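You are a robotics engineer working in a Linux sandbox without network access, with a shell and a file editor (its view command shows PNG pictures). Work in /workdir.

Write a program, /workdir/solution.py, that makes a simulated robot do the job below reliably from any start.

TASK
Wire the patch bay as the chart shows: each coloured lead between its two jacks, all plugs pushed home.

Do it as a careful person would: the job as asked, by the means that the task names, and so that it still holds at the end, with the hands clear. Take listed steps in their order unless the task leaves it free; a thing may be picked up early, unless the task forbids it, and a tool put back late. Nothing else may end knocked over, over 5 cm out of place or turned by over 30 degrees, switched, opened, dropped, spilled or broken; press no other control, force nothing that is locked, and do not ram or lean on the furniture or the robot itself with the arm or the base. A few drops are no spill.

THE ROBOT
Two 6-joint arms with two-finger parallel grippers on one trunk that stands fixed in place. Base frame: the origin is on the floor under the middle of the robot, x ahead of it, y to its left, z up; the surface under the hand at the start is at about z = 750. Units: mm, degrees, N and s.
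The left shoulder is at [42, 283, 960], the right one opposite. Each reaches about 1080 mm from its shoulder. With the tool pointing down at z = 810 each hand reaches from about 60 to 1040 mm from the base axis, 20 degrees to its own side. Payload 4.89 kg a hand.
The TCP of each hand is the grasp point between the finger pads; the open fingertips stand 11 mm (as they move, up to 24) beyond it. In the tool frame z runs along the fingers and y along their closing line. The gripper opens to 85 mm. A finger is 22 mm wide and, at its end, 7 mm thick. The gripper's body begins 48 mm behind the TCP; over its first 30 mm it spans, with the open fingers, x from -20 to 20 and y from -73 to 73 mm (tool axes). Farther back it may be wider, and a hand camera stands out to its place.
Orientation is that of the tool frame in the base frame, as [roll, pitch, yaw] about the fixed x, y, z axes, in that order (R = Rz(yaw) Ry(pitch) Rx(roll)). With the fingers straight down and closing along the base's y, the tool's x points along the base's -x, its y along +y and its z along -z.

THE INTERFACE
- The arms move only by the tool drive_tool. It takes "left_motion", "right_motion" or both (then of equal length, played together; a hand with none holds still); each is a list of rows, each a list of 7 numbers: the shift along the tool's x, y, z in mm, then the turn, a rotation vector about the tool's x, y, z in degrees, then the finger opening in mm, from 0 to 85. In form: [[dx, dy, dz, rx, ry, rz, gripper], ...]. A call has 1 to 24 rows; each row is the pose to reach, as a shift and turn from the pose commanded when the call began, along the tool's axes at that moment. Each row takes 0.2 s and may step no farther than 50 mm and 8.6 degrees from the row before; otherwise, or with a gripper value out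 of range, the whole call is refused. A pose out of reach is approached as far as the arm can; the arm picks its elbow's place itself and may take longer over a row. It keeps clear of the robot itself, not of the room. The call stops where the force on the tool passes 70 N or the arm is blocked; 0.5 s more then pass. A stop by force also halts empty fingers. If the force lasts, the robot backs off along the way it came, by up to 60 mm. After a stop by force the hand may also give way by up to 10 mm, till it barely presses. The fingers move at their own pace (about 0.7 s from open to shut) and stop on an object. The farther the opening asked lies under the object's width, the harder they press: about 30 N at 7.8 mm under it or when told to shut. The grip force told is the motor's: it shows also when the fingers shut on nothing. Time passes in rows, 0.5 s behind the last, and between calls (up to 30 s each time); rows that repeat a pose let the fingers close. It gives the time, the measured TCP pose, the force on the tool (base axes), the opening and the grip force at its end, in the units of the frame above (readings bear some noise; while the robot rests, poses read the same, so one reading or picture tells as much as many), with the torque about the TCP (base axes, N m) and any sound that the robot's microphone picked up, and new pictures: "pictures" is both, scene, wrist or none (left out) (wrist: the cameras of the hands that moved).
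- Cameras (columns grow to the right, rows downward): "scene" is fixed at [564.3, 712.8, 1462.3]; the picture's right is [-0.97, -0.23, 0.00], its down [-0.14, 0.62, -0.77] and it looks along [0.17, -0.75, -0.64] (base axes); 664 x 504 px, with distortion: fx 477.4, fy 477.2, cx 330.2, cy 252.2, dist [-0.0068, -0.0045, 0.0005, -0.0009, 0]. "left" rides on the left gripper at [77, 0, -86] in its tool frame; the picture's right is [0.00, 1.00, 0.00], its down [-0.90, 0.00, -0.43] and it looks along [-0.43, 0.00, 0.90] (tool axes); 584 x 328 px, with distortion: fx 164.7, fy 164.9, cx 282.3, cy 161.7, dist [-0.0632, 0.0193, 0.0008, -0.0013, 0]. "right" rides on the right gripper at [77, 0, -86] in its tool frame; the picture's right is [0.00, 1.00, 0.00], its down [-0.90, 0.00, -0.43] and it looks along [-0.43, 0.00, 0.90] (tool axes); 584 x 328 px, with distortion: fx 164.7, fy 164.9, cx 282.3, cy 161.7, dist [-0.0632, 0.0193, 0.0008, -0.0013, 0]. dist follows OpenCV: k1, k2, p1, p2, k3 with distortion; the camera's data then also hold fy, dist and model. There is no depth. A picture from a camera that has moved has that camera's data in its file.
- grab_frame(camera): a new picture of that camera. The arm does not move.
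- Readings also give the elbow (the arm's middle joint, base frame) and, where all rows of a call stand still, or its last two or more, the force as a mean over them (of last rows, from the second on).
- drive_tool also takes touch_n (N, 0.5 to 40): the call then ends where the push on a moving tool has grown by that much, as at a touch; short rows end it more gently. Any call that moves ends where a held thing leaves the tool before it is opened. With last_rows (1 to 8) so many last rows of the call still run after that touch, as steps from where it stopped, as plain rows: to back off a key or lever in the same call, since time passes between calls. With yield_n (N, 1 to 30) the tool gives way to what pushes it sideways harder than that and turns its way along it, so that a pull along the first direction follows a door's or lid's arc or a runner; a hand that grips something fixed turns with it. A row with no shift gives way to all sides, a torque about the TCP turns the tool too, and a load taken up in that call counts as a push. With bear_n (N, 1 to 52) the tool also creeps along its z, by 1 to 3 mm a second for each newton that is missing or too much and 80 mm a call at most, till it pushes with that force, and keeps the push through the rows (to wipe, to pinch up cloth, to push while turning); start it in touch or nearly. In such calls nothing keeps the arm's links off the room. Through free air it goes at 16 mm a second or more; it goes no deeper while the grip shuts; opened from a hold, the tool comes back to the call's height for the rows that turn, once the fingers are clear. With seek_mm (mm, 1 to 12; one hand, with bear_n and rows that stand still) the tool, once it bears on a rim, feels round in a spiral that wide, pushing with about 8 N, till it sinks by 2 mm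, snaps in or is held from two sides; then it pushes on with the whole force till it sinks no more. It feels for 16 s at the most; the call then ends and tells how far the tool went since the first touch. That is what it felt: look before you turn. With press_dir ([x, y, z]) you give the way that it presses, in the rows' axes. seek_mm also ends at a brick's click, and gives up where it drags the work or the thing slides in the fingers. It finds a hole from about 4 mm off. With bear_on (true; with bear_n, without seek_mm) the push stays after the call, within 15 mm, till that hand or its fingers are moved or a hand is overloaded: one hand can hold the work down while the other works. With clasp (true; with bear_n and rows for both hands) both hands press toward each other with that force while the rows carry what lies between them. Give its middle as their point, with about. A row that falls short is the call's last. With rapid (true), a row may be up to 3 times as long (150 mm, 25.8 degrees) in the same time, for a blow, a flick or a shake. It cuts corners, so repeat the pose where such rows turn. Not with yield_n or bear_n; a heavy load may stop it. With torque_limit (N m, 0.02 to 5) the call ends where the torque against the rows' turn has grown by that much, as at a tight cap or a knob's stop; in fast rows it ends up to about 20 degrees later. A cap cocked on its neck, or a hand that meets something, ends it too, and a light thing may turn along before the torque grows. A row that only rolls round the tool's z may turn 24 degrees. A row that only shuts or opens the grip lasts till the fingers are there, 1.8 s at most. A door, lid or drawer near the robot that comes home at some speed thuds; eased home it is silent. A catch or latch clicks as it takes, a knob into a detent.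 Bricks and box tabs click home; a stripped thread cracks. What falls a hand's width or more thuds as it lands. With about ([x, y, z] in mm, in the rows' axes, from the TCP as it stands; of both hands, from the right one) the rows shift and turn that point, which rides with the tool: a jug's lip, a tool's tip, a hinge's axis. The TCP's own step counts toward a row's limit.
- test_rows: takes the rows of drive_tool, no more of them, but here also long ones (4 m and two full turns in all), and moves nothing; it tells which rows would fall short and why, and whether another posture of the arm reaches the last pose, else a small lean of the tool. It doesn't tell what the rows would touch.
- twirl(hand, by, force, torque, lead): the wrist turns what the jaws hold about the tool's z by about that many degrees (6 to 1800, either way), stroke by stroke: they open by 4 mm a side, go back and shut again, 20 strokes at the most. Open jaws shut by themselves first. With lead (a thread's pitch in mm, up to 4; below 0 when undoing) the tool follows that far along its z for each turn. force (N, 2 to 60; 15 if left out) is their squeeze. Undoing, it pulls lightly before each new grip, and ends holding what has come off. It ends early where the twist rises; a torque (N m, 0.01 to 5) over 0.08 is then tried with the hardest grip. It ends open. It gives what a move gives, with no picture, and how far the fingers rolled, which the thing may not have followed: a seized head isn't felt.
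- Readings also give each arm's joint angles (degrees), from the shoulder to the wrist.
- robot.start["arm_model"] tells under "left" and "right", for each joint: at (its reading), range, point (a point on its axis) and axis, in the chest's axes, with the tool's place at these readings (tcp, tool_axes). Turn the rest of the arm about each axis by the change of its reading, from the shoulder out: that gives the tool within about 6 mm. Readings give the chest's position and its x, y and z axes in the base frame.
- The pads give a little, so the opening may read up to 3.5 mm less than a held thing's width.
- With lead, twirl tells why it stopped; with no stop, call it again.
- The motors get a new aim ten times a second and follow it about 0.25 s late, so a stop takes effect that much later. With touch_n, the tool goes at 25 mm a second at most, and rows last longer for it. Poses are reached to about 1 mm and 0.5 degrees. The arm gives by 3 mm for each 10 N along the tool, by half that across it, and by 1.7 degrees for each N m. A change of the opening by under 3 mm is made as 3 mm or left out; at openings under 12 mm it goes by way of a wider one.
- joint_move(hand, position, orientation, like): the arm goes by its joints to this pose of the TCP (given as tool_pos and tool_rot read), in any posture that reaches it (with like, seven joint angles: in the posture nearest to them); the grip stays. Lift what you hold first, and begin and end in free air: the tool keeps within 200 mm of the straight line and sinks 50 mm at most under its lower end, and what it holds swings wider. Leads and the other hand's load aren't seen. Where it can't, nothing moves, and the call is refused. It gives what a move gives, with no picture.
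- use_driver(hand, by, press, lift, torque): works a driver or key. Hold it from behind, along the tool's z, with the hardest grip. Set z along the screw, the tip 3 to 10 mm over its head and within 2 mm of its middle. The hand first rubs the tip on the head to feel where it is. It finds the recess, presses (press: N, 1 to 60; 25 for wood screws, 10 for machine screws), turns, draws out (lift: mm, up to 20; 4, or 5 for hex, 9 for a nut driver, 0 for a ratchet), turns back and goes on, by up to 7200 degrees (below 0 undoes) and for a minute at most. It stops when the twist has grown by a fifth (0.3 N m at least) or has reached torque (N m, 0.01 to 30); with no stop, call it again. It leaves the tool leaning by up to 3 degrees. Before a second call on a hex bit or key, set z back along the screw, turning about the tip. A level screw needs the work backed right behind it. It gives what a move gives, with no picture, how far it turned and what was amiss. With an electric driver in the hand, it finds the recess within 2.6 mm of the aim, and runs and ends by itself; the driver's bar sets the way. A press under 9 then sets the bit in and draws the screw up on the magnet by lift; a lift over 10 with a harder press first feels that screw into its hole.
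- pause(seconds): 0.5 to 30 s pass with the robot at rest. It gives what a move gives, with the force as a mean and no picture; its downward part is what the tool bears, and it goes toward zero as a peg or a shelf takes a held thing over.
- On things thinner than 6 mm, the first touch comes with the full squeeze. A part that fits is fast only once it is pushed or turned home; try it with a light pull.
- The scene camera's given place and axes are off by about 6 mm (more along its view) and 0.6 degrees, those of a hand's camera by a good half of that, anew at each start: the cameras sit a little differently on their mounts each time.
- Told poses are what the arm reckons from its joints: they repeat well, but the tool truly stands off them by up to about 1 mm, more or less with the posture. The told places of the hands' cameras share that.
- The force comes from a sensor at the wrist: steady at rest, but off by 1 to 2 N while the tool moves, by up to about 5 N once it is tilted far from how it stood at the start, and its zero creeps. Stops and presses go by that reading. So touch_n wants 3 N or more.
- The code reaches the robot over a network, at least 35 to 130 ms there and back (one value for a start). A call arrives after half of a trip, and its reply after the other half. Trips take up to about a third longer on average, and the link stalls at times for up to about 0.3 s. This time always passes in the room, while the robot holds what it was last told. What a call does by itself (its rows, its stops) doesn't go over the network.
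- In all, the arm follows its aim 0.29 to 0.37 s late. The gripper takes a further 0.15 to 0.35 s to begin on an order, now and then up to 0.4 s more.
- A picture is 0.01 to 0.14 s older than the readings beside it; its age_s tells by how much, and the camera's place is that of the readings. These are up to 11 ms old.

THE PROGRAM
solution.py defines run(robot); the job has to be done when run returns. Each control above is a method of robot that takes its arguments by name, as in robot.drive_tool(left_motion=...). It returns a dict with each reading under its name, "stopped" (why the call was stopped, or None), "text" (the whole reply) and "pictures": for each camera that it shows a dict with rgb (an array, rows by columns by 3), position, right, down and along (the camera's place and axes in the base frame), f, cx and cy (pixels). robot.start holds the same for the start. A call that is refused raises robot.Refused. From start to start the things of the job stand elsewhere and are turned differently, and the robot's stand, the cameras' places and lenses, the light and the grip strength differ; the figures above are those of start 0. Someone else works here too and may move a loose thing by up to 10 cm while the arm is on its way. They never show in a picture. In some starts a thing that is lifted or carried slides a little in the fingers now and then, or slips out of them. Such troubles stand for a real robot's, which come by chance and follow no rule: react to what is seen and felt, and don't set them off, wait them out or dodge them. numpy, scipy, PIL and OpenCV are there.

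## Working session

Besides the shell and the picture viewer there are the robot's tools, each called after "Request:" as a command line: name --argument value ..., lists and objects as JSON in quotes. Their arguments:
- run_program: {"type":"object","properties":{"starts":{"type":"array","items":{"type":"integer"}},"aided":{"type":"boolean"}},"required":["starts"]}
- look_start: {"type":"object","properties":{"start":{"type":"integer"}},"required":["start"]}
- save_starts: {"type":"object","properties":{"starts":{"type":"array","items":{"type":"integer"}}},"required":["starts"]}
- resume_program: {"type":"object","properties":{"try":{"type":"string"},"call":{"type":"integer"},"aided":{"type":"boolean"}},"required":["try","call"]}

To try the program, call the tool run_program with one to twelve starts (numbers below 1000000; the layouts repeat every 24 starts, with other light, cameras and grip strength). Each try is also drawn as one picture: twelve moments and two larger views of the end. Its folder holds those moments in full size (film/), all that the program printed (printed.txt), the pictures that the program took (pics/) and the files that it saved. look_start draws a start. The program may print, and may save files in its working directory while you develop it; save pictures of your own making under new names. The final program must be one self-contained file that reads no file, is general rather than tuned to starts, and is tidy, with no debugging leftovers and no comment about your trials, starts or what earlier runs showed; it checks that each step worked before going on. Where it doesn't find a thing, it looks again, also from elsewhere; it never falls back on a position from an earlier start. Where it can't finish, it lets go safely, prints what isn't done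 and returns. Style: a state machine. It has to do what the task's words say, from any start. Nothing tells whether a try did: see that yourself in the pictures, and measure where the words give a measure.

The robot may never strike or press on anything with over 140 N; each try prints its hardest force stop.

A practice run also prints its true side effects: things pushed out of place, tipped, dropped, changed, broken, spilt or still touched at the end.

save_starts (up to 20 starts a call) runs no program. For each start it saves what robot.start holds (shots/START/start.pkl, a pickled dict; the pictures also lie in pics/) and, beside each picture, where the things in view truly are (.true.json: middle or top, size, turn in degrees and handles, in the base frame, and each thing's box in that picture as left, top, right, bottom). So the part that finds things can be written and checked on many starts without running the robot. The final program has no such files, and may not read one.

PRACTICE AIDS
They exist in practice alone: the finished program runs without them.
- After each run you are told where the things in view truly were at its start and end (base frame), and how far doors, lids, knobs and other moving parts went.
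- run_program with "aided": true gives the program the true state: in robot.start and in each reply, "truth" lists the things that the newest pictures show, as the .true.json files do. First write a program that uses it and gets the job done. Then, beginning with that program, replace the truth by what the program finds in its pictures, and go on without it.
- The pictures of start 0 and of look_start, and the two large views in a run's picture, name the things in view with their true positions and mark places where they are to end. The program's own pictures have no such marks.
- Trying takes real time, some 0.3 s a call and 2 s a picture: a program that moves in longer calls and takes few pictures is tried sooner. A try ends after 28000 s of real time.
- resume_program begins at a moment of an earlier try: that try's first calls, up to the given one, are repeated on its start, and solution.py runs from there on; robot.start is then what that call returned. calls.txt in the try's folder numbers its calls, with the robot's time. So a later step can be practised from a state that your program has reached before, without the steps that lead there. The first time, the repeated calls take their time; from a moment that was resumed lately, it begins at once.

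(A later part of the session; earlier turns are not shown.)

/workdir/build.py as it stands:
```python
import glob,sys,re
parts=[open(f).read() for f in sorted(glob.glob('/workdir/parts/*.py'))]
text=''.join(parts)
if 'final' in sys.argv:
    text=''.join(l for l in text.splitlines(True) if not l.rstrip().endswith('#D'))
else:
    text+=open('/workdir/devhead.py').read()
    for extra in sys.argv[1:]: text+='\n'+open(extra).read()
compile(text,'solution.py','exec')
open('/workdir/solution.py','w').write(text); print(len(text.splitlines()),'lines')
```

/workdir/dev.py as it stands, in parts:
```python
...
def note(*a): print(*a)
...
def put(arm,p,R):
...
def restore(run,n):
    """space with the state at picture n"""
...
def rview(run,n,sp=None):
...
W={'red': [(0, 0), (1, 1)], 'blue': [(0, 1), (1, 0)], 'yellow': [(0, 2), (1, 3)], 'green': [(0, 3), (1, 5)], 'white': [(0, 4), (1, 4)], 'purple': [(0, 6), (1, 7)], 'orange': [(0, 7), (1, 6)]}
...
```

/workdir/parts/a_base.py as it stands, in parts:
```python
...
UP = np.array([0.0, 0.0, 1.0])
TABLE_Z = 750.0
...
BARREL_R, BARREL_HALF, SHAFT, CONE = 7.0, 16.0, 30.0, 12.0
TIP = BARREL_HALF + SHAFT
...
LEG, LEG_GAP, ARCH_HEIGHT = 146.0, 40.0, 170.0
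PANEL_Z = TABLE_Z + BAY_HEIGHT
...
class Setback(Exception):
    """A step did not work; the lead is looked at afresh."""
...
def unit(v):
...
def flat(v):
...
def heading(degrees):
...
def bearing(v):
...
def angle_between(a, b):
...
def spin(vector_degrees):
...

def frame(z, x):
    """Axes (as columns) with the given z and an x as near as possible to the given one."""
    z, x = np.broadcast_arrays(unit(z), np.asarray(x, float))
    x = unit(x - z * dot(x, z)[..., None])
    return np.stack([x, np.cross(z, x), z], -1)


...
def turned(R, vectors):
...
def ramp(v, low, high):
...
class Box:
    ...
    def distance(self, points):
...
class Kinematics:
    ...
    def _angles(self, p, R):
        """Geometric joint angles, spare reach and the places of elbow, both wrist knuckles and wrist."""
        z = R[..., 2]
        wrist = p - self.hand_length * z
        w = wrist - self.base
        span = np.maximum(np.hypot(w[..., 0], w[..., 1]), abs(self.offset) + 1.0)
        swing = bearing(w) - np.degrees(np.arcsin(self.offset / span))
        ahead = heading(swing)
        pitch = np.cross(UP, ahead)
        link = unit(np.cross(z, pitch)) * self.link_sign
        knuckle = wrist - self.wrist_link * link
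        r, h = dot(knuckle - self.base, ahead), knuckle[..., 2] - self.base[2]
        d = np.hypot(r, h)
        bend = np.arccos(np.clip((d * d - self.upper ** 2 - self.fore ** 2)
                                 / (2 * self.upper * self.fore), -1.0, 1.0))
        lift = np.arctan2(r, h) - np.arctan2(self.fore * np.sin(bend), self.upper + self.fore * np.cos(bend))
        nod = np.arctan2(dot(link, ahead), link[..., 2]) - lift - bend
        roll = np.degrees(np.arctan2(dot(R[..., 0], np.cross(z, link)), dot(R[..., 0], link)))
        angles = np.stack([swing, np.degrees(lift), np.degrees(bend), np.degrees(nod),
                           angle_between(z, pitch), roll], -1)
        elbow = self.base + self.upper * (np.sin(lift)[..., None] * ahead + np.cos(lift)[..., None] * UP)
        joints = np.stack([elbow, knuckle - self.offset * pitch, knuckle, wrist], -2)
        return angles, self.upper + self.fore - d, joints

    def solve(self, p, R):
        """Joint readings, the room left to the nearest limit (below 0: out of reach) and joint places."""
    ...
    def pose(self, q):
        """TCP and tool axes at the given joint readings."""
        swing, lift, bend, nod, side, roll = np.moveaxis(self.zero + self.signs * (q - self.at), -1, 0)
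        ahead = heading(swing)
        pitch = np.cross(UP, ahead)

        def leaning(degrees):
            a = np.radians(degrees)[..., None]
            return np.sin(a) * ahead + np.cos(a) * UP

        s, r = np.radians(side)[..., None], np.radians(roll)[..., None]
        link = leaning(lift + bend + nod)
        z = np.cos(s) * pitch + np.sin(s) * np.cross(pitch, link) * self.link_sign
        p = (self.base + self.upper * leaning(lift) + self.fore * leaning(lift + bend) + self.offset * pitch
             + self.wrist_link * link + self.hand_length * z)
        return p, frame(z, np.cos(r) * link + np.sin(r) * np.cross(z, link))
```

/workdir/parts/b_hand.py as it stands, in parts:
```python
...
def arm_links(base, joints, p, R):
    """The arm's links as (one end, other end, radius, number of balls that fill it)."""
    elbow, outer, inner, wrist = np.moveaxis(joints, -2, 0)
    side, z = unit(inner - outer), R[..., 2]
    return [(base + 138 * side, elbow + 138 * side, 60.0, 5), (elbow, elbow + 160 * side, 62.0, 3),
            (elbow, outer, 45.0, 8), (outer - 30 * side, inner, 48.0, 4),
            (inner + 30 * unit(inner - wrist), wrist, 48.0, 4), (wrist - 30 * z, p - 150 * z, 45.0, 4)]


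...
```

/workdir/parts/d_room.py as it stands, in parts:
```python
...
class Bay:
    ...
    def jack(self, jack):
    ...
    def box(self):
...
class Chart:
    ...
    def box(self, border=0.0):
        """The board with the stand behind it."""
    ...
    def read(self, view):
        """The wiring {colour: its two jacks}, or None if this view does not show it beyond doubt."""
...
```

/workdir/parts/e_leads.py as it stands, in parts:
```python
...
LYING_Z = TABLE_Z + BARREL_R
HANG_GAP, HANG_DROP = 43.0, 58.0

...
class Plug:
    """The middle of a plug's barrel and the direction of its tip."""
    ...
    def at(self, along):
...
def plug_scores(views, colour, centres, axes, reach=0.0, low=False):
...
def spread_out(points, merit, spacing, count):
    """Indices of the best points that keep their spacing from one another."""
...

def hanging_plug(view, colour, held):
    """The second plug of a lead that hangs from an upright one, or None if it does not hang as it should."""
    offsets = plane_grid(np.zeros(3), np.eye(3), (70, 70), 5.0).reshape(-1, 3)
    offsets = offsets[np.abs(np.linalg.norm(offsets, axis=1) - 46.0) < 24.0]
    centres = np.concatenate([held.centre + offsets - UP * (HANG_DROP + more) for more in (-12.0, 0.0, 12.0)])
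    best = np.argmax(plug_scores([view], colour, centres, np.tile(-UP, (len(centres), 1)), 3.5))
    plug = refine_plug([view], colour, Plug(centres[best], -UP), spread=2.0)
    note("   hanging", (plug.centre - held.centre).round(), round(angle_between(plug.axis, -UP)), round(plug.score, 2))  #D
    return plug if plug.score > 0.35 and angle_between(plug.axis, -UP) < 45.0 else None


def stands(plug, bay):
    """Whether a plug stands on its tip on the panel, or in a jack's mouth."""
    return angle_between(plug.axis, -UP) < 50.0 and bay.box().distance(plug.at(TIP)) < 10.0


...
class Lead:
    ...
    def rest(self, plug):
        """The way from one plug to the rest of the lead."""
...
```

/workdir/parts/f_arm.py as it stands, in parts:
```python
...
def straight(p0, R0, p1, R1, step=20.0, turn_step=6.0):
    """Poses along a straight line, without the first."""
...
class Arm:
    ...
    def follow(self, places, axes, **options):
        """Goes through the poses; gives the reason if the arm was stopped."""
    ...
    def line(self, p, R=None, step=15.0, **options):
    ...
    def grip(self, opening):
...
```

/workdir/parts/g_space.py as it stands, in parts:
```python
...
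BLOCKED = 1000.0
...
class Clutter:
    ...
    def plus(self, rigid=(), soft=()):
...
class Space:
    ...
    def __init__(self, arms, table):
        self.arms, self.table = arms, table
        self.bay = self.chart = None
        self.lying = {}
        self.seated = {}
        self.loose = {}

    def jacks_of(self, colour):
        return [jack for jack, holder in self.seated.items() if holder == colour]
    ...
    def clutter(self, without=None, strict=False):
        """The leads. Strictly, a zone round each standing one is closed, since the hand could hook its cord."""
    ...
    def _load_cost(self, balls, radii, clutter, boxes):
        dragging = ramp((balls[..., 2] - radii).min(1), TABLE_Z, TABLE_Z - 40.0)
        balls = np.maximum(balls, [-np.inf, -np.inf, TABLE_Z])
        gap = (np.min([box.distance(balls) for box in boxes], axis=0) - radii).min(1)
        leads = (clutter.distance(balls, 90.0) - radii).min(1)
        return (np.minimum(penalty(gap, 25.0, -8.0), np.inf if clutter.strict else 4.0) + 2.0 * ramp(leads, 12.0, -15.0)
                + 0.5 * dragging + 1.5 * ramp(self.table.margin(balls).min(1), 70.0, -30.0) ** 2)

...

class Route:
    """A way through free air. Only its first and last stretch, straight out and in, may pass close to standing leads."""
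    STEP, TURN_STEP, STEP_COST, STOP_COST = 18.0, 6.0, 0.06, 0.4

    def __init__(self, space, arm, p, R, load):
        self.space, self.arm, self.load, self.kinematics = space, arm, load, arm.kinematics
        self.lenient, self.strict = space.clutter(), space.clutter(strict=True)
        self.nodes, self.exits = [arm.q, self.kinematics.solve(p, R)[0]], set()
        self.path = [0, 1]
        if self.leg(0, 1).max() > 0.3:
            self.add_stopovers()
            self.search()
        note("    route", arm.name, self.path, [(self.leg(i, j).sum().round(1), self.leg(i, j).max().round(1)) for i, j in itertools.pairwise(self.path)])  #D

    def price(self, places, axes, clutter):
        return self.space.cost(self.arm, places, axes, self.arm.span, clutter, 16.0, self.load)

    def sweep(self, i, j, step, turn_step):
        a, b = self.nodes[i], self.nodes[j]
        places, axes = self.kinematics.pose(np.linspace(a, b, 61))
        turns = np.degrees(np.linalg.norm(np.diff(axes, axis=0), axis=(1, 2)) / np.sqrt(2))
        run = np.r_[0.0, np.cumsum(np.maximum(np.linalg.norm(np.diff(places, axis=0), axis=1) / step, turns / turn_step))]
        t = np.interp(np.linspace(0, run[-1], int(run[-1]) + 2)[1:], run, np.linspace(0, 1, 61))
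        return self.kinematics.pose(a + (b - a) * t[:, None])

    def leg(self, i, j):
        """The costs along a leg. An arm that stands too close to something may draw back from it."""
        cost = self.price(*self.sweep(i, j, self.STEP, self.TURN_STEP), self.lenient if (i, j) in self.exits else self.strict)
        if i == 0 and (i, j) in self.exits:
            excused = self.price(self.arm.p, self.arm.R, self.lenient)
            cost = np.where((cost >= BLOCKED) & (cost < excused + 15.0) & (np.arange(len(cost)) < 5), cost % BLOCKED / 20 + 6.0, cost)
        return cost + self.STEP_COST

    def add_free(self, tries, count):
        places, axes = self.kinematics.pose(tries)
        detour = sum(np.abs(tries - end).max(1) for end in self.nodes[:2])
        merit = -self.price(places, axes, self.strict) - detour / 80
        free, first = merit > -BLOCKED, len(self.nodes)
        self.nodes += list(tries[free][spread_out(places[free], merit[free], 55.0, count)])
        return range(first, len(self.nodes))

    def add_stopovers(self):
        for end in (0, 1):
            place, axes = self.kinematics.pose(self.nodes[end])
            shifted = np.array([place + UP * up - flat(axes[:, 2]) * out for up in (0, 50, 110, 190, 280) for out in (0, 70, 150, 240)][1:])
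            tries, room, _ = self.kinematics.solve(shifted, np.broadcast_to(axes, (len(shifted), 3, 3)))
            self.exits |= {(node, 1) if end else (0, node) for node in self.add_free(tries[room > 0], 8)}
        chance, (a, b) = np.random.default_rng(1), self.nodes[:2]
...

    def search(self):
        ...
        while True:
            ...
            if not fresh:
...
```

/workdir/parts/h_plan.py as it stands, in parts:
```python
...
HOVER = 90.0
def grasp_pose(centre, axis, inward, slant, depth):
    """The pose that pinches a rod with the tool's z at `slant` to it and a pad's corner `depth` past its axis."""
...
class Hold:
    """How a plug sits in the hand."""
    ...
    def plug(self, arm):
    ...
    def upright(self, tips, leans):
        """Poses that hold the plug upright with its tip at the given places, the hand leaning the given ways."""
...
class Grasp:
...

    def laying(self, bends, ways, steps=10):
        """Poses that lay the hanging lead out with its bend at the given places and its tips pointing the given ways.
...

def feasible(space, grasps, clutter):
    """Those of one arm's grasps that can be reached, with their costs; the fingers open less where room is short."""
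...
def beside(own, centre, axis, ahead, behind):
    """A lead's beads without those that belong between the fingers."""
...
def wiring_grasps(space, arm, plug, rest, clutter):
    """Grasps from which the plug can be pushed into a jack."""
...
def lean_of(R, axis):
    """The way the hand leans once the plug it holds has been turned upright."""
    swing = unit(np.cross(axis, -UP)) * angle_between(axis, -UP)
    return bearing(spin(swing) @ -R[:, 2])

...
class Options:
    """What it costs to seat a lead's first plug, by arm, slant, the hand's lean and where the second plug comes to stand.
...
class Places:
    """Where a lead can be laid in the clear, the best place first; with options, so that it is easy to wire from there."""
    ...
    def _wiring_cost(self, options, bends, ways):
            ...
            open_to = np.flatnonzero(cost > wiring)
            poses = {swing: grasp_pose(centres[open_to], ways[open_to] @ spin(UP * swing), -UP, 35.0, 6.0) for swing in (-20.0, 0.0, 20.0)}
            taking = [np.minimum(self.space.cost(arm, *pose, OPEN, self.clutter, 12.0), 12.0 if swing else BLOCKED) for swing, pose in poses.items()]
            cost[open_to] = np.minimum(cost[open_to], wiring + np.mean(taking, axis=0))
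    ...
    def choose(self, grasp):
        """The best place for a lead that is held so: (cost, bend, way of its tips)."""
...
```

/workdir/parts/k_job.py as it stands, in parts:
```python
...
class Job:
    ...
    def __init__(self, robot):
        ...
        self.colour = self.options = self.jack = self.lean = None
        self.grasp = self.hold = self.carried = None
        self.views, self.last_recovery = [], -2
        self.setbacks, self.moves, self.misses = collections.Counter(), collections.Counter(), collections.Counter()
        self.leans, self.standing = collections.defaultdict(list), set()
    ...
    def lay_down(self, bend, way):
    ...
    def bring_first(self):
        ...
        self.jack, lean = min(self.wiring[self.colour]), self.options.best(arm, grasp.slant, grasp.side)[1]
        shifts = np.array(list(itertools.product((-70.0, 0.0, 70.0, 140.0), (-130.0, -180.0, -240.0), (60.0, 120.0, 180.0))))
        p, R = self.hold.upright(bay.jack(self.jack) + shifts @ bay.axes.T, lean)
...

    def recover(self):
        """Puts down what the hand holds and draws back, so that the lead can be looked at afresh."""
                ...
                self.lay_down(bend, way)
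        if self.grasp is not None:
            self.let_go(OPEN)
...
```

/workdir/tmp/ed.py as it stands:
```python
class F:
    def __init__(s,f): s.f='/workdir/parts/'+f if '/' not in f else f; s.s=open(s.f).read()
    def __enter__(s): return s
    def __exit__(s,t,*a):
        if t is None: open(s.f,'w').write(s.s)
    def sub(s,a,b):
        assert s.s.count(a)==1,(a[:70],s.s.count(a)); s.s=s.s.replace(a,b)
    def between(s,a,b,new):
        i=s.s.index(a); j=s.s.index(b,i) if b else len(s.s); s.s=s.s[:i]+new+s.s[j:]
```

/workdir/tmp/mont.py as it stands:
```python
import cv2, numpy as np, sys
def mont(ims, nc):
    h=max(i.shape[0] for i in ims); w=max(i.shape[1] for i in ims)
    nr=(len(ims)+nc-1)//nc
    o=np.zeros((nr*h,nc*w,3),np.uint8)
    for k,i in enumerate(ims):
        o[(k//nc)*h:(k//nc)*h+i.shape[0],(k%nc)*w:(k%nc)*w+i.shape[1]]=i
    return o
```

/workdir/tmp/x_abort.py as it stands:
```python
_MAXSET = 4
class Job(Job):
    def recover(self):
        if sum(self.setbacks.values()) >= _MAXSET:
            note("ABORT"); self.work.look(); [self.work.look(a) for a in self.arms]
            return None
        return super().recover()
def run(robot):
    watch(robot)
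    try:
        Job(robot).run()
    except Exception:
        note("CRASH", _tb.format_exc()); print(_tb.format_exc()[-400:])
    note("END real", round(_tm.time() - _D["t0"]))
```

```bash
cd /workdir; cat > tmp/e1.py <<'E'
from ed import F
with F('a_base.py') as f:
    f.sub('''def frame(z, x):''','''def swing(a, b):
    """The least rotation that turns one direction into another."""
    return spin(unit(np.cross(a, b)) * angle_between(a, b)[..., None])


def frame(z, x):''')
    f.sub("(elbow, outer, 45.0, 8), (outer","(elbow - 15 * side, outer - 20 * side, 50.0, 8), (outer")
    f.s=f.s.replace("swing = bearing(w)","pan = bearing(w)").replace("heading(swing)","heading(pan)").replace("np.stack([swing,","np.stack([pan,").replace("swing, lift, bend, nod","pan, lift, bend, nod")
with F('g_space.py') as f:
    f.sub('''        self.loose = {}
''','''        self.loose = {}
        self.chance = np.random.default_rng(0)
''')
    f.sub('''        dragging = ramp((balls[..., 2] - radii).min(1), TABLE_Z, TABLE_Z - 40.0)
''','''        dragging = ramp((balls[..., 2] - radii).min(1), TABLE_Z + 10.0, TABLE_Z - 30.0) * (3.0 if clutter.strict else 0.3)
''')
    f.sub("+ 0.5 * dragging +","+ dragging +")
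    f.between("class Route:",None,'''class Route:
    """A way through free air. Only its first and last stretch, straight out and in, may pass close to standing leads.

    A hand with a load never rolls, since that would wind the lead round the fingers."""
    STEP, TURN_STEP, STEP_COST, STOP_COST = 18.0, 6.0, 0.06, 0.4

    def __init__(self, space, arm, p, R, load):
        self.space, self.arm, self.load, self.kinematics = space, arm, load, arm.kinematics
        self.lenient, self.strict = space.clutter(), space.clutter(strict=True)
        self.nodes, self.exits, self.priced = [arm.q, self.kinematics.solve(p, R)[0]], set(), {}
        self.path = [0, 1]
        if self.leg(0, 1).max() > 0.3:
            self.add_exits()
            for spread in (1.0, 1.6, 2.2, 1.3):
                self.add_stopovers(spread)
                self.path = self.search()
                if self.path:
                    break
            else:
                raise Setback("no free way was found")
        note("    route", arm.name, self.path, [(self.leg(i, j).sum().round(1), self.leg(i, j).max().round(1)) for i, j in itertools.pairwise(self.path)])  #D

    def price(self, places, axes, clutter):
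        return self.space.cost(self.arm, places, axes, self.arm.span, clutter, 16.0, self.load)

    def posed(self, q, i, j, share):
        """The poses at these joint readings; with a load, tilted so far from the tilt at one node to that at another."""
        places, axes = self.kinematics.pose(q)
        if self.load:
            first, last = self.kinematics.pose(np.array([self.nodes[i], self.nodes[j]]))[1][:, 2]
            axes = swing(turned(axes, first + (last - first) * share), UP) @ axes
        return places, axes

    def sweep(self, i, j, step, turn_step):
        a, b, share = self.nodes[i], self.nodes[j], np.linspace(0, 1, 61)
        places, axes = self.posed(np.linspace(a, b, 61), i, j, share[:, None])
        turns = np.degrees(np.linalg.norm(np.diff(axes, axis=0), axis=(1, 2)) / np.sqrt(2))
        run = np.r_[0.0, np.cumsum(np.maximum(np.linalg.norm(np.diff(places, axis=0), axis=1) / step, turns / turn_step))]
        share = np.interp(np.linspace(0, run[-1], int(run[-1]) + 2)[1:], run, share)[:, None]
        return self.posed(a + (b - a) * share, i, j, share)

    def leg(self, i, j):
        """The costs along a leg. An arm that stands too close to something may draw back from it."""
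        places, axes = self.sweep(i, j, self.STEP, self.TURN_STEP)
        cost = self.price(places, axes, self.lenient if (i, j) in self.exits else self.strict)
        if i == 0 and (i, j) in self.exits:
            excused = self.price(self.arm.p, self.arm.R, self.lenient)
            cost = np.where((cost >= BLOCKED) & (cost < excused + 15.0) & (np.arange(len(cost)) < 5), cost % BLOCKED / 20 + 6.0, cost)
        jumps = np.abs(np.diff(np.r_[[self.nodes[i]], self.kinematics.solve(places, axes)[0]], axis=0)).max(1)
        return cost + self.STEP_COST + BLOCKED * (jumps > 40.0)

    def add_free(self, places, axes, count):
        tries = self.kinematics.solve(places, axes)[0]
        detour = sum(np.abs(tries - end).max(1) for end in self.nodes[:2])
        merit = -self.price(places, axes, self.strict) - detour / 80
        free, first = merit > -BLOCKED, len(self.nodes)
        self.nodes += list(tries[free][spread_out(places[free], merit[free], 55.0, count)])
        return range(first, len(self.nodes))

    def add_exits(self):
        for end in (0, 1):
            place, axes = self.kinematics.pose(self.nodes[end])
            ways = [-flat(axes[:, 2]), self.space.table.axes[:, 1]]
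            shifted = np.array([place + UP * up + way * out for up in (0, 50, 110, 190, 260) for out in (0, 70, 150, 240)
                                for way in ways[:1 + (out > 0 and up > 0)]][1:])
            nodes = self.add_free(shifted, np.broadcast_to(axes, (len(shifted), 3, 3)), 9)
            self.exits |= {(node, 1) if end else (0, node) for node in nodes}

    def add_stopovers(self, spread):
        chance, (a, b) = self.space.chance, self.nodes[:2]
        share = np.clip(chance.uniform(-0.3, 1.3, (200, 1)), 0.0, 1.0)
        tries = a + (b - a) * share + spread * chance.uniform([-20, -45, -20, -25, -15, -30], [20, 0, 45, 25, 15, 30], (200, 6))
        self.add_free(*self.posed(tries, 0, 1, np.clip(share + chance.uniform(-0.5, 0.5, (200, 1)), 0.0, 1.0)), 14)

    def search(self):
        """The cheapest path, if there is one. Each leg is priced only once it lies on the path that looks best."""
        places, axes = self.kinematics.pose(np.array(self.nodes))
        own = self.price(places, axes, self.strict)
        turns = np.degrees(np.linalg.norm(axes[:, None] - axes, axis=(2, 3)) / np.sqrt(2))
        steps = np.maximum(np.linalg.norm(places[:, None] - places, axis=2) / self.STEP, turns / self.TURN_STEP)
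        weights = self.STOP_COST + 1.5 * self.STEP_COST * steps + 0.5 * own[:, None] + own + BLOCKED * (own[:, None] >= BLOCKED)
        fresh = sorted(self.exits)
        while True:
            self.priced.update({leg: self.STOP_COST + self.leg(*leg).sum() for leg in fresh if leg not in self.priced})
            for leg, weight in self.priced.items():
                weights[leg] = weight
            total, before = csgraph.dijkstra(weights, indices=0, return_predecessors=True)
            if total[1] >= BLOCKED:
                return None
            path = [1]
            while path[0] != 0:
                path.insert(0, int(before[path[0]]))
            fresh = [leg for leg in itertools.pairwise(path) if leg not in self.priced]
            if not fresh:
                return path

    def poses(self, pace):
        legs = [self.sweep(i, j, 40.0 * pace, 7.4 * pace) for i, j in itertools.pairwise(self.path)]
        return map(np.concatenate, zip(*legs))
''')
with F('h_plan.py') as f:
    f.between("    def laying(self, bends, ways, steps=10):","def feasible(",'''    def laying(self, bends, ways, steps):
        """Poses that lay the hanging lead out with its bend at the given places and its tips pointing the given ways.

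        The tips touch first, then the hand sinks away from them and keeps the cord drawn."""
        left, side = np.cross(UP, ways), np.copysign(1.0, self.side)
        if self.plug is None:
            centres, axes, run, rise, power = bends, -side * left, 0.75 * self.length, 0.92 * self.length, 1.6
        else:
            sense = np.sign(self.axis @ self.plug.axis)
            centres, axes = bends + LEG * ways - sense * side * LEG_GAP / 2 * left, sense * ways
            run, rise, power = 185.0, 248.0, 2.6
        p, R = self.pose(flat(centres) + UP * (TABLE_Z + self.depth + 2.5), axes)
        share = np.linspace(1.0, 0.0, steps)[:, None]
        places = p[..., None, :] + ways[..., None, :] * run * share ** power + UP * rise * share
        return places, np.repeat(R[..., None, :, :], steps, axis=-3)


''')
    f.sub('''    swing = unit(np.cross(axis, -UP)) * angle_between(axis, -UP)
    return bearing(spin(swing) @ -R[:, 2])''','''    return bearing(swing(axis, -UP) @ -R[:, 2])''')
    f.sub("poses = {swing: grasp_pose(centres[open_to], ways[open_to] @ spin(UP * swing), -UP, 35.0, 6.0) for swing in","poses = {skew: grasp_pose(centres[open_to], ways[open_to] @ spin(UP * skew), -UP, 35.0, 6.0) for skew in")
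    f.sub("12.0 if swing else BLOCKED) for swing, pose","12.0 if skew else BLOCKED) for skew, pose")
with F('e_leads.py') as f:
    f.sub("HANG_GAP, HANG_DROP = 43.0, 58.0","HANG_GAP, HANG_DROP = 45.0, 56.0")
    f.between("def hanging_plug(","def stands(",'''def hanging_plug(view, colour, held):
    """The second plug of a lead that hangs from an upright one, or None if it does not hang as it should."""
    way, gap, drop, tilt = (grid.reshape(-1, 1) for grid in np.mgrid[0:360:5.0, -15:16:3.0, -18:19:6.0, -0.2:0.3:0.2])
    centres = held.centre + heading(way[:, 0]) * (HANG_GAP + gap) - UP * (HANG_DROP + drop)
    axes = unit(-UP - tilt * heading(way[:, 0]))
    scores = plug_scores([view], colour, centres, axes, 3.0)
    best = np.argmax(scores - 0.05 * ((gap[:, 0] / 10.0) ** 2 + (drop[:, 0] / 10.0) ** 2))
    note("   hanging", (centres[best] - held.centre).round(), tilt[best].round(1), round(scores[best], 2), against(Plug(centres[best], axes[best]), view, colour))  #D
    return Plug(centres[best], axes[best], scores[best]) if scores[best] > 0.3 else None


''')
with F('k_job.py') as f:
    f.sub("self.views, self.last_recovery = [], -2","self.views, self.fumbles = [], 0")
    f.sub("(-130.0, -180.0, -240.0), (60.0, 120.0, 180.0))))","(-90.0, -130.0, -180.0, -240.0), (180.0, 210.0, 240.0))))")
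    f.sub('''        self.grasp = self.hold = self.carried = None
        arm.grip(opening)''','''        self.grasp = self.hold = self.carried = None
        self.fumbles = 0
        arm.grip(opening)''')
    f.between("    def recover(self):","        if self.grasp is not None:",'''    def put_back(self):
        """Lays the carried lead in the clear; if that fails again and again, it is lowered where it is."""
        arm = self.grasp.arm
        self.fumbles += 1
        if self.fumbles > 3:
            self.carried = None
            arm.follow(*straight(arm.p, arm.R, arm.p - (arm.p[2] - TABLE_Z - 30.0) * UP, arm.R, 5.0), touch_n=5.0)
            return
        tip = self.hold.plug(arm).at(TIP)
        if self.space.bay.box().distance(tip) < HOVER - 10.0 and tip[2] > PANEL_Z - SHAFT:
            arm.line(arm.p + (PANEL_Z + HOVER - tip[2]) * UP, step=8.0)
        options = self.options if self.carried == self.colour and self.fumbles == 1 else None
        cost, bend, way = Places(self.space, self.carried, options).choose(self.grasp)
        if cost >= BLOCKED:
            raise Setback("there is no place to lay the lead")
        self.lay_down(bend, way)

    def recover(self):
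        """Puts down what the hand holds and draws back, so that the lead can be looked at afresh."""
        if self.carried and self.grasp.arm.width > 1.2:
            self.put_back()
''')
E
cd tmp; python3 e1.py; cd ..; cat > tmp/t1.py <<'E'
from dev import *
def against(p,view,col):
    ts=[np.array(t['centre'])+[0,0,9] for t in view.truth if t['name']==col+' plug']; c=min(ts,key=lambda c:np.linalg.norm(c-p.centre)); return (p.centre-c).round()
for n in (21,22):
    sp=restore('012_start14',n); v=rview('012_start14',n,sp); a=sp.arms[1]; t=time.time()
    hanging_plug(v,'red',Hold(35.,6.).plug(a)); print(time.time()-t)
for run,n,col in (('012_start0',19,'red'),('012_start9',19,'red'),('012_start14',56,'blue'),('012_start14',64,'blue'),('012_start5',19,'red')):
    sp=restore(run,n); v=rview(run,n,sp); a=sp.arms[1]
    hanging_plug(v,col,Hold(35.,6.).plug(a))
# routes with load
for run,n,col in (('012_start0',18,'red'),('012_start5',18,'red'),('012_start14',43,'blue'),('012_start14',97,'yellow')):
    sp=restore(run,n); a=sp.arms[1]; lead=sp.lying[col]; opt=Options(sp,col,min(W[col]),[])
    gs=[g for plug in lead.plugs for g in wiring_grasps(sp,a,plug,lead.rest(plug),sp.clutter(col).plus([beside(lead.beads,plug.centre,plug.axis,TIP,60.)]))]
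    g=min(gs,key=lambda g:g.cost+opt.best(a,g.slant,g.side)[0]); p,R=g.pose(); put(a,p+30*UP,R); a.width=14; del sp.lying[col]
    H=Hold(g.slant,g.depth); lean=opt.best(a,g.slant,g.side)[1]; bay=sp.bay
    shifts=np.array(list(itertools.product((-70.0, 0.0, 70.0, 140.0), (-90.,-130.0, -180.0, -240.0), (180.0, 210.0, 240.0))))
    p,R=H.upright(bay.jack(min(W[col]))+shifts@bay.axes.T,lean); c=sp.cost(a,p,R,14.,sp.clutter(strict=True),16.,g.load); k=np.argmin(c+np.linalg.norm(shifts,axis=1)/300); print(shifts[k],c[k])
    t=time.time(); r=Route(sp,a,p[k],R,g.load); P,A=r.poses(.55); print(round(time.time()-t,1),len(P))
    print(np.c_[(P-bay.centre)@bay.axes,A[:,2,1]*57,angle_between(A@H.axis,-UP),bearing(A[:,:,1])].round()[::6].astype(int).tolist())
E
./py tmp/t1.py
```

```text
   hanging [-35.  61. -72.] 6 0.49
0.03470659255981445
   hanging [-46.  -9. -66.] 11 0.93
0.030087947845458984
   hanging [ 67.  21. -44.] 23 0.33
   hanging [ 58.  29. -44.] 23 0.32
   hanging [-12.  17. -77.] 28 0.44
   hanging [-32.  14. -73.] 22 0.49
   hanging [ 19.  24. -74.] 11 0.24
[  0. -90. 180.] 0.0
    route right [0, 7, 19, 1] [(np.float64(5.0), np.float64(1.1)), (np.float64(4.4), np.float64(0.6)), (np.float64(0.6), np.float64(0.1))]
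0.3 43
[[-242, -258, 1, 0, 90, 24], [-156, -195, 13, 3, 89, 26], [-129, -185, 83, 20, 79, 40], [-97, -182, 153, 31, 66, 61], [-60, -185, 220, 33, 50, 88], [-56, -161, 251, 27, 33, 113], [-90, -109, 247, 16, 17, 134], [-124, -63, 241, 0, 0, 150]]
[  0. -90. 180.] 0.0
    route right [0, 3, 2, 19, 1] [(np.float64(1.7), np.float64(0.6)), (np.float64(4.3), np.float64(0.6)), (np.float64(1.9), np.float64(0.3)), (np.float64(0.6), np.float64(0.1))]
0.3 59
[[-297, -67, 20, 0, 90, 27], [-297, -64, 134, 0, 90, 27], [-286, -64, 210, 10, 88, 33], [-264, -60, 243, 26, 80, 50], [-241, -60, 276, 36, 67, 74], [-218, -64, 310, 37, 51, 104], [-196, -71, 343, 29, 33, 130], [-174, -82, 375, 13, 13, 147], [-152, -98, 406, -7, 7, 160], [-135, -75, 317, -5, 5, 172]]
[  0. -90. 180.] 0.0
    route right [0, 31, 1] [(np.float64(6.3), np.float64(0.7)), (np.float64(0.8), np.float64(0.1))]
0.3 43
[[-164, -205, 8, 3, 90, 15], [-193, -186, 47, 21, 85, 30], [-224, -173, 92, 35, 76, 52], [-256, -167, 142, 42, 65, 82], [-287, -168, 195, 42, 52, 117], [-224, -124, 209, 32, 34, 144], [-156, -87, 224, 16, 17, 163], [-83, -59, 241, 0, 0, 180]]
[ 70. -90. 180.] 0.0
    route right [0, 8, 31, 1] [(np.float64(3.9), np.float64(0.6)), (np.float64(2.8), np.float64(0.6)), (np.float64(0.9), np.float64(0.1))]
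0.5 53
[[50, -121, 20, 0, 90, -23], [94, -142, 119, 4, 90, -21], [108, -127, 170, 25, 84, -11], [121, -115, 225, 40, 75, 7], [134, -109, 286, 47, 62, 41], [146, -109, 353, 43, 50, 78], [121, -89, 335, 31, 34, 98], [86, -74, 299, 17, 19, 116], [49, -67, 264, 6, 7, 136]]Traceback (most recent call last):
  File "/workdir/tmp/e1.py", line 9, in <module>
    f.sub("(elbow, outer, 45.0, 8), (outer","(elbow - 15 * side, outer - 20 * side, 50.0, 8), (outer")
    ~~~~~^^^^^^^^^^^^^^^^^^^^^^^^^^^^^^^^^^^^^^^^^^^^^^^^^^^^^^^^^^^^^^^^^^^^^^^^^^^^^^^^^^^^^^^^^^^^^
  File "/workdir/tmp/ed.py", line 7, in sub
    assert s.s.count(a)==1,(a[:70],s.s.count(a)); s.s=s.s.replace(a,b)
           ^^^^^^^^^^^^^^^
AssertionError: ('(elbow, outer, 45.0, 8), (outer', 0)
```

```bash
cd /workdir; grep -n "elbow, outer, 45" parts/*.py; sed -i 's/f.sub("(elbow, outer, 45.0, 8), (outer","(elbow - 15 \* side, outer - 20 \* side, 50.0, 8), (outer")/f.sub("(elbow, outer, 45.0, 8)","(elbow - 15 * side, outer - 20 * side, 50.0, 8)")/' tmp/e1.py; sed -i "s/^with F('a_base.py') as f:/with F('a_base.py') as f:/" tmp/e1.py; ls -la parts; grep -c "def arm_links" parts/*
```

```text
parts/b_hand.py:72:            (elbow, outer, 45.0, 8), (outer - 30 * side, inner, 48.0, 4),
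total 140
drwxr-xr-x  2 agent agent  4096 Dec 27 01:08 .
drwxr-xr-x 10 agent agent  4096 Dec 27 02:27 ..
-rw-r--r--  1 agent agent  8005 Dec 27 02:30 a_base.py
-rw-r--r--  1 agent agent  4285 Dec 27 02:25 b_hand.py
-rw-r--r--  1 agent agent  7365 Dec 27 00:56 c_view.py
-rw-r--r--  1 agent agent 10811 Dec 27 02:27 d_room.py
-rw-r--r--  1 agent agent 13567 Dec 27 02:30 e_leads.py
-rw-r--r--  1 agent agent  4996 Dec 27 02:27 f_arm.py
-rw-r--r--  1 agent agent 15368 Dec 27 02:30 g_space.py
-rw-r--r--  1 agent agent 17902 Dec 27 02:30 h_plan.py
-rw-r--r--  1 agent agent  3999 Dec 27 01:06 i_seat.py
-rw-r--r--  1 agent agent  8894 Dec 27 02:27 j_work.py
-rw-r--r--  1 agent agent 18969 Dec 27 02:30 k_job.py
parts/a_base.py:0
parts/b_hand.py:1
parts/c_view.py:0
parts/d_room.py:0
parts/e_leads.py:0
parts/f_arm.py:0
parts/g_space.py:0
parts/h_plan.py:0
parts/i_seat.py:0
parts/j_work.py:0
parts/k_job.py:0
```

```bash
cd /workdir; python3 - <<'E'
s=open('tmp/e1.py').read()
s=s.replace('''    f.sub("(elbow, outer, 45.0, 8)"''','''with F('b_hand.py') as f:
    f.sub("(elbow, outer, 45.0, 8)"''')
open('tmp/e1.py','w').write(s)
E
cd tmp; python3 e1.py; cd ..; sed -i 's/^np.set_printoptions.*/np.set_printoptions(suppress=True,linewidth=160,legacy="1.25")/' dev.py; ./py tmp/t1.py
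```

```text
   hanging [-29.   8. -56.] [0.2] 1.0 
0.1676185131072998
   hanging [-42. -15. -62.] [0.2] 0.99 
0.10682129859924316
   hanging [ 50.   9. -38.] [-0.2] 0.22 
   hanging [ 45.  16. -38.] [-0.2] 0.26 
   hanging [-13.  27. -74.] [-0.2] 0.24 
   hanging [-31.  18. -74.] [-0.2] 0.56 
   hanging [ 19.  27. -74.] [0.] 0.27 
[  0. -90. 180.] 0.0
    route right [0, 5, 3, 27, 1] [(8.3, 1.2), (0.4, 0.1), (1.2, 0.1), (0.7, 0.1)]
0.6 64
[[-265, -270, 21, 0, 90, 24], [-304, -269, 140, 0, 90, 24], [-325, -289, 262, 0, 90, 24], [-212, -237, 262, 0, 90, 24], [-163, -205, 212, 0, 71, 38], [-122, -174, 191, 0, 51, 52], [-79, -143, 185, 0, 32, 65], [-18, -110, 195, 0, 11, 77], [2, -84, 212, 0, 0, 92], [-52, -71, 216, 0, 0, 115], [-101, -64, 230, 0, 0, 138]]
[  0. -90. 180.] 0.0
    route right [0, 3, 43, 18, 1] [(4.8, 0.6), (4.7, 1.4), (3.3, 0.8), (0.8, 0.1)]
1.1 67
[[-297, -65, 25, 0, 90, 27], [-297, -63, 151, 0, 90, 27], [-284, -119, 250, 0, 90, 25], [-246, -164, 271, 0, 84, 29], [-183, -121, 236, 0, 67, 46], [-130, -92, 217, 0, 50, 62], [-76, -69, 206, 0, 32, 78], [-6, -51, 202, 0, 14, 93], [49, -42, 203, 0, 0, 108], [-7, -39, 196, 0, 0, 132], [-63, -47, 205, 0, 0, 156], [-122, -63, 240, 0, 0, 180]]
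[  0. -90. 180.] 0.0
    route right [0, 2, 1] [(5.0, 0.4), (1.9, 0.1)]
0.3 61
[[-150, -201, 19, 0, 90, 12], [-97, -177, 129, 0, 90, 12], [-45, -187, 243, 0, 90, 12], [-42, -173, 257, 0, 80, 30], [-48, -155, 254, 0, 68, 51], [-52, -140, 251, 0, 56, 72], [-57, -127, 249, 0, 45, 94], [-61, -113, 247, 0, 33, 115], [-67, -98, 245, 0, 22, 137], [-74, -81, 243, 0, 11, 158], [-83, -59, 241, 0, 0, -180]]
[ 70. -90. 180.] 0.0
    route right [0, 2, 1] [(4.5, 0.4), (2.0, 0.1)]
0.5 61
[[46, -116, 21, 0, 90, -23], [74, -114, 143, 0, 90, -23], [92, -145, 262, 0, 90, -23], [81, -131, 256, 0, 78, -2], [73, -120, 252, 0, 66, 20], [66, -112, 250, 0, 55, 41], [60, -104, 248, 0, 43, 63], [53, -96, 246, 0, 32, 84], [45, -88, 244, 0, 21, 106], [35, -78, 242, 0, 10, 128], [24, -67, 241, 0, 0, 150]]
```

```bash
cd /workdir; sed -i 's/scores\[best\]) if scores\[best\] > 0.3 else None/scores[best]) if scores[best] > 0.55 else None/' parts/e_leads.py; sed -i 's/_MAXSET = 4/_MAXSET = 5/' tmp/x_abort.py; python3 build.py tmp/x_abort.py
```

```text
2307 lines
```

Request:
run_program --starts '[0,14,5,9]' --aided true

```text
start 0: the program ran to its end; ended at 1013 s after 469 calls; force stops 0; side effects: white patch a is still touched; picture: runs/013_start0/film.png
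truly, at the start (base frame, mm): red lead middle [697.0, 156.0, 762.0]; red plug middle [645.0, 232.0, 757.0], turned -157.0 degrees; red plug middle [681.0, 249.0, 757.0], turned -156.0 degrees; blue lead middle [847.0, -541.0, 756.0]; blue plug middle [940.0, -553.0, 757.0], turned 68.0 degrees; blue plug middle [927.0, -591.0, 757.0], turned 71.0 degrees; yellow lead middle [735.0, -526.0, 762.0]; yellow plug middle [820.0, -491.0, 757.0], turned 102.0 degrees; yellow plug middle [830.0, -523.0, 760.0], turned 96.0 degrees; green lead middle [882.0, 252.0, 762.0]; green plug middle [790.0, 235.0, 757.0], turned -91.0 degrees; green plug middle [790.0, 275.0, 757.0], turned -91.0 degrees; white lead middle [865.0, 190.0, 762.0]; white plug middle [785.0, 143.0, 757.0], turned -71.0 degrees; white plug middle [771.0, 180.0, 757.0], turned -71.0 degrees; purple lead middle [631.0, -415.0, 762.0]
truly, at the end (base frame, mm): red lead middle [917.0, 40.0, 911.0]; red plug middle [923.0, 26.0, 810.0], turned 37.0 degrees; red plug middle [892.0, 50.0, 836.0], turned 39.0 degrees; blue lead middle [899.0, -3.0, 915.0]; blue plug middle [913.0, -13.0, 810.0], turned 69.0 degrees; blue plug middle [870.0, 10.0, 838.0], turned 56.0 degrees; yellow lead middle [899.0, -36.0, 910.0]; yellow plug middle [904.0, -52.0, 809.0], turned 33.0 degrees; yellow plug middle [877.0, -25.0, 835.0], turned 33.0 degrees; green lead middle [894.0, -74.0, 911.0]; green plug middle [895.0, -91.0, 810.0], turned 23.0 degrees; green plug middle [869.0, -54.0, 836.0], turned 22.0 degrees; white lead middle [772.0, -72.0, 1075.0]; white plug middle [799.0, -108.0, 1020.0], turned 15.0 degrees; white plug middle [768.0, -73.0, 960.0], turned 10.0 degrees; purple lead middle [631.0, -415.0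, 762.0]

start 14: the program ran to its end; ended at 1218 s after 555 calls; force stops 0; side effects: white patch a is still touched; picture: runs/013_start14/film.png
truly, at the start (base frame, mm): red lead middle [644.0, 108.0, 762.0]; red plug middle [643.0, 201.0, 757.0], turned 169.0 degrees; red plug middle [682.0, 194.0, 757.0], turned 169.0 degrees; blue lead middle [875.0, -563.0, 762.0]; blue plug middle [967.0, -580.0, 757.0], turned 67.0 degrees; blue plug middle [952.0, -617.0, 757.0], turned 68.0 degrees; yellow lead middle [700.0, -507.0, 762.0]; yellow plug middle [791.0, -490.0, 757.0], turned 89.0 degrees; yellow plug middle [792.0, -530.0, 757.0], turned 89.0 degrees; green lead middle [882.0, 253.0, 762.0]; green plug middle [790.0, 235.0, 757.0], turned -91.0 degrees; green plug middle [790.0, 275.0, 757.0], turned -91.0 degrees; white lead middle [872.0, 140.0, 762.0]; white plug middle [779.0, 131.0, 757.0], turned -95.0 degrees; white plug middle [782.0, 170.0, 757.0], turned -95.0 degrees; purple lead middle [628.0, -338.0, 762.0]
truly, at the end (base frame, mm): red lead middle [858.0, 38.0, 910.0]; red plug middle [866.0, 23.0, 809.0], turned 49.0 degrees; red plug middle [830.0, 42.0, 836.0], turned 48.0 degrees; blue lead middle [841.0, 13.0, 886.0]; blue plug middle [868.0, -16.0, 810.0], turned 41.0 degrees; blue plug middle [773.0, -25.0, 812.0], turned 23.0 degrees; yellow lead middle [873.0, -7.0, 896.0]; yellow plug middle [871.0, -57.0, 810.0], turned 13.0 degrees; yellow plug middle [821.0, -4.0, 826.0], turned -2.0 degrees; green lead middle [874.0, -81.0, 911.0]; green plug middle [874.0, -96.0, 809.0], turned 24.0 degrees; green plug middle [848.0, -59.0, 837.0], turned 22.0 degrees; white lead middle [751.0, -119.0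, 1078.0]; white plug middle [786.0, -142.0, 1021.0], turned 31.0 degrees; white plug middle [750.0, -121.0, 964.0], turned 28.0 degrees; purple lead middle [628.0, -338.0, 762.0]

start 5: the program ran to its end; ended at 1208 s after 567 calls; force stops 0; side effects: white patch a is still touched; picture: runs/013_start5/film.png
truly, at the start (base frame, mm): red lead middle [782.0, 111.0, 762.0]; red plug middle [726.0, 184.0, 757.0], turned -154.0 degrees; red plug middle [761.0, 202.0, 757.0], turned -154.0 degrees; blue lead middle [846.0, -563.0, 762.0]; blue plug middle [926.0, -514.0, 757.0], turned 109.0 degrees; blue plug middle [940.0, -552.0, 757.0], turned 109.0 degrees; yellow lead middle [694.0, -426.0, 762.0]; yellow plug middle [786.0, -433.0, 757.0], turned 74.0 degrees; yellow plug middle [776.0, -471.0, 757.0], turned 74.0 degrees; green lead middle [932.0, 302.0, 762.0]; green plug middle [840.0, 285.0, 757.0], turned -91.0 degrees; green plug middle [840.0, 325.0, 757.0], turned -91.0 degrees; white lead middle [940.0, 183.0, 762.0]; white plug middle [864.0, 130.0, 757.0], turned -66.0 degrees; white plug middle [847.0, 166.0, 757.0], turned -66.0 degrees; purple lead middle [874.0, -388.0, 762.0]
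truly, at the end (base frame, mm): red lead middle [866.0, 52.0, 910.0]; red plug middle [876.0, 41.0, 810.0], turned 64.0 degrees; red plug middle [836.0, 51.0, 836.0], turned 61.0 degrees; blue lead middle [830.0, 25.0, 867.0]; blue plug middle [886.0, 3.0, 810.0], turned 46.0 degrees; blue plug middle [764.0, -23.0, 778.0], turned 23.0 degrees; yellow lead middle [876.0, 8.0, 881.0]; yellow plug middle [898.0, -36.0, 810.0], turned 16.0 degrees; yellow plug middle [826.0, -40.0, 818.0], turned 5.0 degrees; green lead middle [899.0, -60.0, 911.0]; green plug middle [909.0, -74.0, 810.0], turned 56.0 degrees; green plug middle [867.0, -59.0, 835.0], turned 56.0 degrees; white lead middle [753.0, -131.0, 1074.0]; white plug middle [795.0, -149.0, 1019.0], turned 47.0 degrees; white plug middle [751.0, -134.0, 959.0], turned 41.0 degrees; purple plug middle [966.0, -378.0, 757.0], turned 85.0 degrees

start 9: the program ran to its end; ended at 1032 s after 476 calls; force stops 0; side effects: white patch a is still touched; picture: runs/013_start9/film.png
truly, at the start (base frame, mm): red lead middle [682.0, 97.0, 762.0]; red plug middle [667.0, 189.0, 757.0], turned 177.0 degrees; red plug middle [707.0, 188.0, 757.0], turned 177.0 degrees; blue lead middle [734.0, -500.0, 762.0]; blue plug middle [824.0, -524.0, 757.0], turned 64.0 degrees; blue plug middle [807.0, -560.0, 757.0], turned 64.0 degrees; yellow lead middle [826.0, -475.0, 762.0]; yellow plug middle [918.0, -464.0, 757.0], turned 86.0 degrees; yellow plug middle [916.0, -504.0, 757.0], turned 86.0 degrees; green lead middle [932.0, 302.0, 762.0]; green plug middle [840.0, 285.0, 757.0], turned -91.0 degrees; green plug middle [840.0, 325.0, 757.0], turned -91.0 degrees; white lead middle [981.0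, 167.0, 762.0]; white plug middle [902.0, 119.0, 757.0], turned -70.0 degrees; white plug middle [888.0, 156.0, 757.0], turned -70.0 degrees; purple lead middle [754.0, -375.0, 762.0]
truly, at the end (base frame, mm): red lead middle [879.0, 43.0, 910.0]; red plug middle [891.0, 31.0, 809.0], turned 65.0 degrees; red plug middle [851.0, 39.0, 836.0], turned 64.0 degrees; blue lead middle [883.0, 8.0, 911.0]; blue plug middle [894.0, -9.0, 810.0], turned 55.0 degrees; blue plug middle [850.0, 15.0, 837.0], turned 52.0 degrees; yellow lead middle [891.0, -26.0, 910.0]; yellow plug middle [898.0, -49.0, 810.0], turned 35.0 degrees; yellow plug middle [862.0, -15.0, 835.0], turned 33.0 degrees; green lead middle [896.0, -73.0, 910.0]; green plug middle [901.0, -89.0, 809.0], turned 46.0 degrees; green plug middle [867.0, -65.0, 836.0], turned 43.0 degrees; white lead middle [776.0, -114.0, 1075.0]; white plug middle [815.0, -136.0, 1019.0], turned 34.0 degrees; white plug middle [774.0, -115.0, 960.0], turned 32.0 degrees; purple lead middle [754.0, -375.0, 762.0]
```

```bash
cd /workdir; tmp/lg 013_start14 70 9999 150 | grep -v -E "fixtures|STATE (find_lead|take_first|bring_first|move_lead)|TRUE along.*$^| width| peck|in hand|last look|^\S* *\S* \S* \S* TRUE"
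```

```text
[ 74.9 c32 p13] align [-9. 5. 0.] 0.073
[ 85.2 c37 p16] locate [-2. -1. 0.] -0.5 0.097
[ 97.0 c43 p19] direct 2.1 least 1.6 2 plugs ('right', 35.0, 0.5, -90, (1.6340196790444035, 255.0))
[ 127.6 c55 p21] hanging [-45. 4. -56.] [0.2] 0.95 TRUE along 3.9 off [-0.4 6.6 -0.5] ang 3.7
[ 127.6 c55 p21] side -80 1.6 (0, 0) -34.0
[ 161.0 c81 p24] STATE find_second red
[ 170.4 c86 p26] second [[-24.0, -35.0, 25.0, 0.97, [0.42, -0.1]]]
[ 175.2 c88 p27] second [[-24.0, -34.0, 25.0, 0.89, [0.4, -0.09]]]
[ 194.8 c97 p31] direct 1000.0 least 1.1 2 plugs None
[ 194.8 c97 p31] move 6.3
[ 194.8 c97 p31] grasp blue right cord 229 55 False 3.5 [ 831. -556. 775.] to [666. -84. 757.] 90
[ 237.0 c117 p36] direct 10.1 least 1.1 2 plugs ('right', 45.0, 9.0, -90, (1.0717696584649505, 240.0))
[ 237.0 c117 p36] move 3.7
[ 237.0 c117 p36] grasp blue left cord 218 70 False 2.4 [657. -81. 774.] to [666. -84. 757.] 90
[ 283.2 c136 p41] direct 6.6 least 1.1 2 plugs ('right', 35.0, 5.5, -90, (1.098738979663201, 240.0))
[ 283.2 c136 p41] move 4.5
[ 283.2 c136 p41] grasp blue left cord 228 70 False 3.2 [672. -81. 775.] to [666. -84. 757.] 90
[ 325.1 c155 p46] direct 1000.0 least 1.1 2 plugs None
[ 325.1 c155 p46] move 4.8
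[ 325.1 c155 p46] grasp blue left cord 233 70 False 3.5 [675. -82. 776.] to [666. -84. 757.] 90
[ 363.7 c174 p51] direct 2.6 least 1.1 1 plugs ('right', 45.0, 1.5, -83, (1.0717696584649505, 240.0))
[ 399.9 c186 p53] hanging [-19. 41. -56.] [0.] 0.84 TRUE along 0.9 off [ 0.3 -2. 0.5] ang 13.0
[ 399.9 c186 p53] side -125 1.1 (0, 1) -4.0
[ 437.4 c214 p56] STATE find_second blue
[ 448.5 c219 p58] second [[-40.0, -29.0, 25.0, 0.76, [0.4, -0.18]]]
[ 452.5 c221 p59] second [[-40.0, -29.0, 24.0, 0.76, [0.43, -0.18]]]
[ 475.0 c231 p63] direct 1000.0 least 0.6 2 plugs None
[ 475.0 c231 p63] move 5.2
[ 475.0 c231 p63] grasp yellow right cord 222 58 True 3.3 [ 658. -492. 758.] to [ 666. -244. 757.] 90
[ 518.2 c250 p68] direct 38.6 least 0.6 1 plugs ('right', 45.0, 1.5, 69, (37.07540654381921, 165.0))
[ 518.2 c250 p68] move 1.1
[ 518.2 c250 p68] grasp yellow left plug 70 False 0.1 [ 727. -115. 757.] to [ 691. -124. 757.] 90
[ 568.2 c270 p73] direct 1.1 least 0.6 2 plugs ('right', 35.0, 0.5, -90, (0.5582150881956652, 240.0))
[ 603.1 c283 p75] hanging [-34. 12. -68.] [-0.2] 0.79 TRUE along -37.6 off [-19.6 -56.4 12.9] ang 13.0
[ 603.1 c283 p75] side -80 0.6 (0, 2) -49.0
[ 638.8 c311 p78] STATE find_second yellow
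[ 647.9 c316 p80] second []
[ 652.0 c318 p81] second [[-60.0, -40.0, 14.0, 0.73, [0.47, -0.52]]]
[ 662.4 c321 p82] second [[-60.0, -41.0, 15.0, 0.77, [0.51, -0.52]]]
[ 679.9 c329 p86] direct 1000.0 least 0.6 2 plugs None
[ 679.9 c329 p86] move 2.0
[ 679.9 c329 p86] grasp green left plug 70 False 0.1 [800. 235. 757.] to [666. 156. 757.] 90
[ 722.1 c347 p91] direct 1.1 least 0.6 2 plugs ('right', 35.0, 0.5, -90, (0.5583271439889949, 240.0))
[ 757.8 c359 p93] hanging [-48. 17. -56.] [0.] 0.88 TRUE along -2.1 off [-1.6 -4.5 0.4] ang 10.0
[ 757.8 c359 p93] side -80 0.6 (0, 3) -49.0
[ 794.4 c388 p96] STATE find_second green
[ 803.0 c393 p98] second [[-76.0, 2.0, 14.0, 0.64, [-0.46, 0.23]]]
[ 806.0 c395 p99] second [[-41.0, -22.0, 27.0, 0.62, [0.24, -0.27]]]
[ 811.7 c397 p100] second [[-41.0, -22.0, 27.0, 0.68, [0.24, -0.26]]]
[ 833.8 c406 p104] direct 1000.0 least 0.6 2 plugs None
[ 833.8 c406 p104] move 1.6
[ 833.8 c406 p104] grasp white left plug 70 False 0.1 [792. 171. 757.] to [691. 116. 757.] 90
[ 875.2 c426 p109] direct 1.1 least 0.6 2 plugs ('right', 35.0, 0.5, -90, (0.5595504803657462, 240.0))
[ 910.3 c439 p111] hanging [-39. -14. -56.] [0.2] 0.16 TRUE along 5.5 off [ 4. -29.3 4.7] ang 12.4
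[ 910.3 c439 p111] SETBACK the lead does not hang freely
[ 955.8 c456 p116] direct 1.1 least 0.6 2 plugs ('right', 35.0, 0.5, -90, (0.5595504803657462, 240.0))
[ 989.3 c467 p118] hanging [-34. -29. -56.] [0.] 0.15 TRUE along 8.3 off [ 8.2 -46.9 8.3] ang 11.0
[ 989.3 c467 p118] SETBACK the lead does not hang freely
[1034.2 c484 p123] direct 1.1 least 0.6 2 plugs ('right', 35.0, 0.5, -90, (0.5595504803657462, 240.0))
[1069.3 c496 p125] hanging [-34. -29. -56.] [0.] 0.08 TRUE along 9.2 off [ 5.5 -50.8 8.9] ang 11.0
[1069.3 c496 p125] SETBACK the lead does not hang freely
[1110.4 c512 p130] direct 1.1 least 0.6 2 plugs ('right', 35.0, 0.5, -90, (0.5595504803657462, 240.0))
[1143.7 c524 p132] hanging [-34. -29. -56.] [0.] 0.09 TRUE along 8.8 off [ 7.2 -47.8 8.4] ang 11.0
[1143.7 c524 p132] SETBACK the lead does not hang freely
[1184.4 c540 p137] direct 1.1 least 0.6 2 plugs ('right', 35.0, 0.5, -90, (0.5595504803657462, 240.0))
[1217.2 c552 p139] hanging [-36. -36. -50.] [0.] 0.13 TRUE along 5.2 off [ 5.4 -61.3 10. ] ang 10.0
[1217.2 c552 p139] SETBACK the lead does not hang freely
[1217.2 c552 p139] ABORT
[1217.2 c555 p142] END real 1023
```

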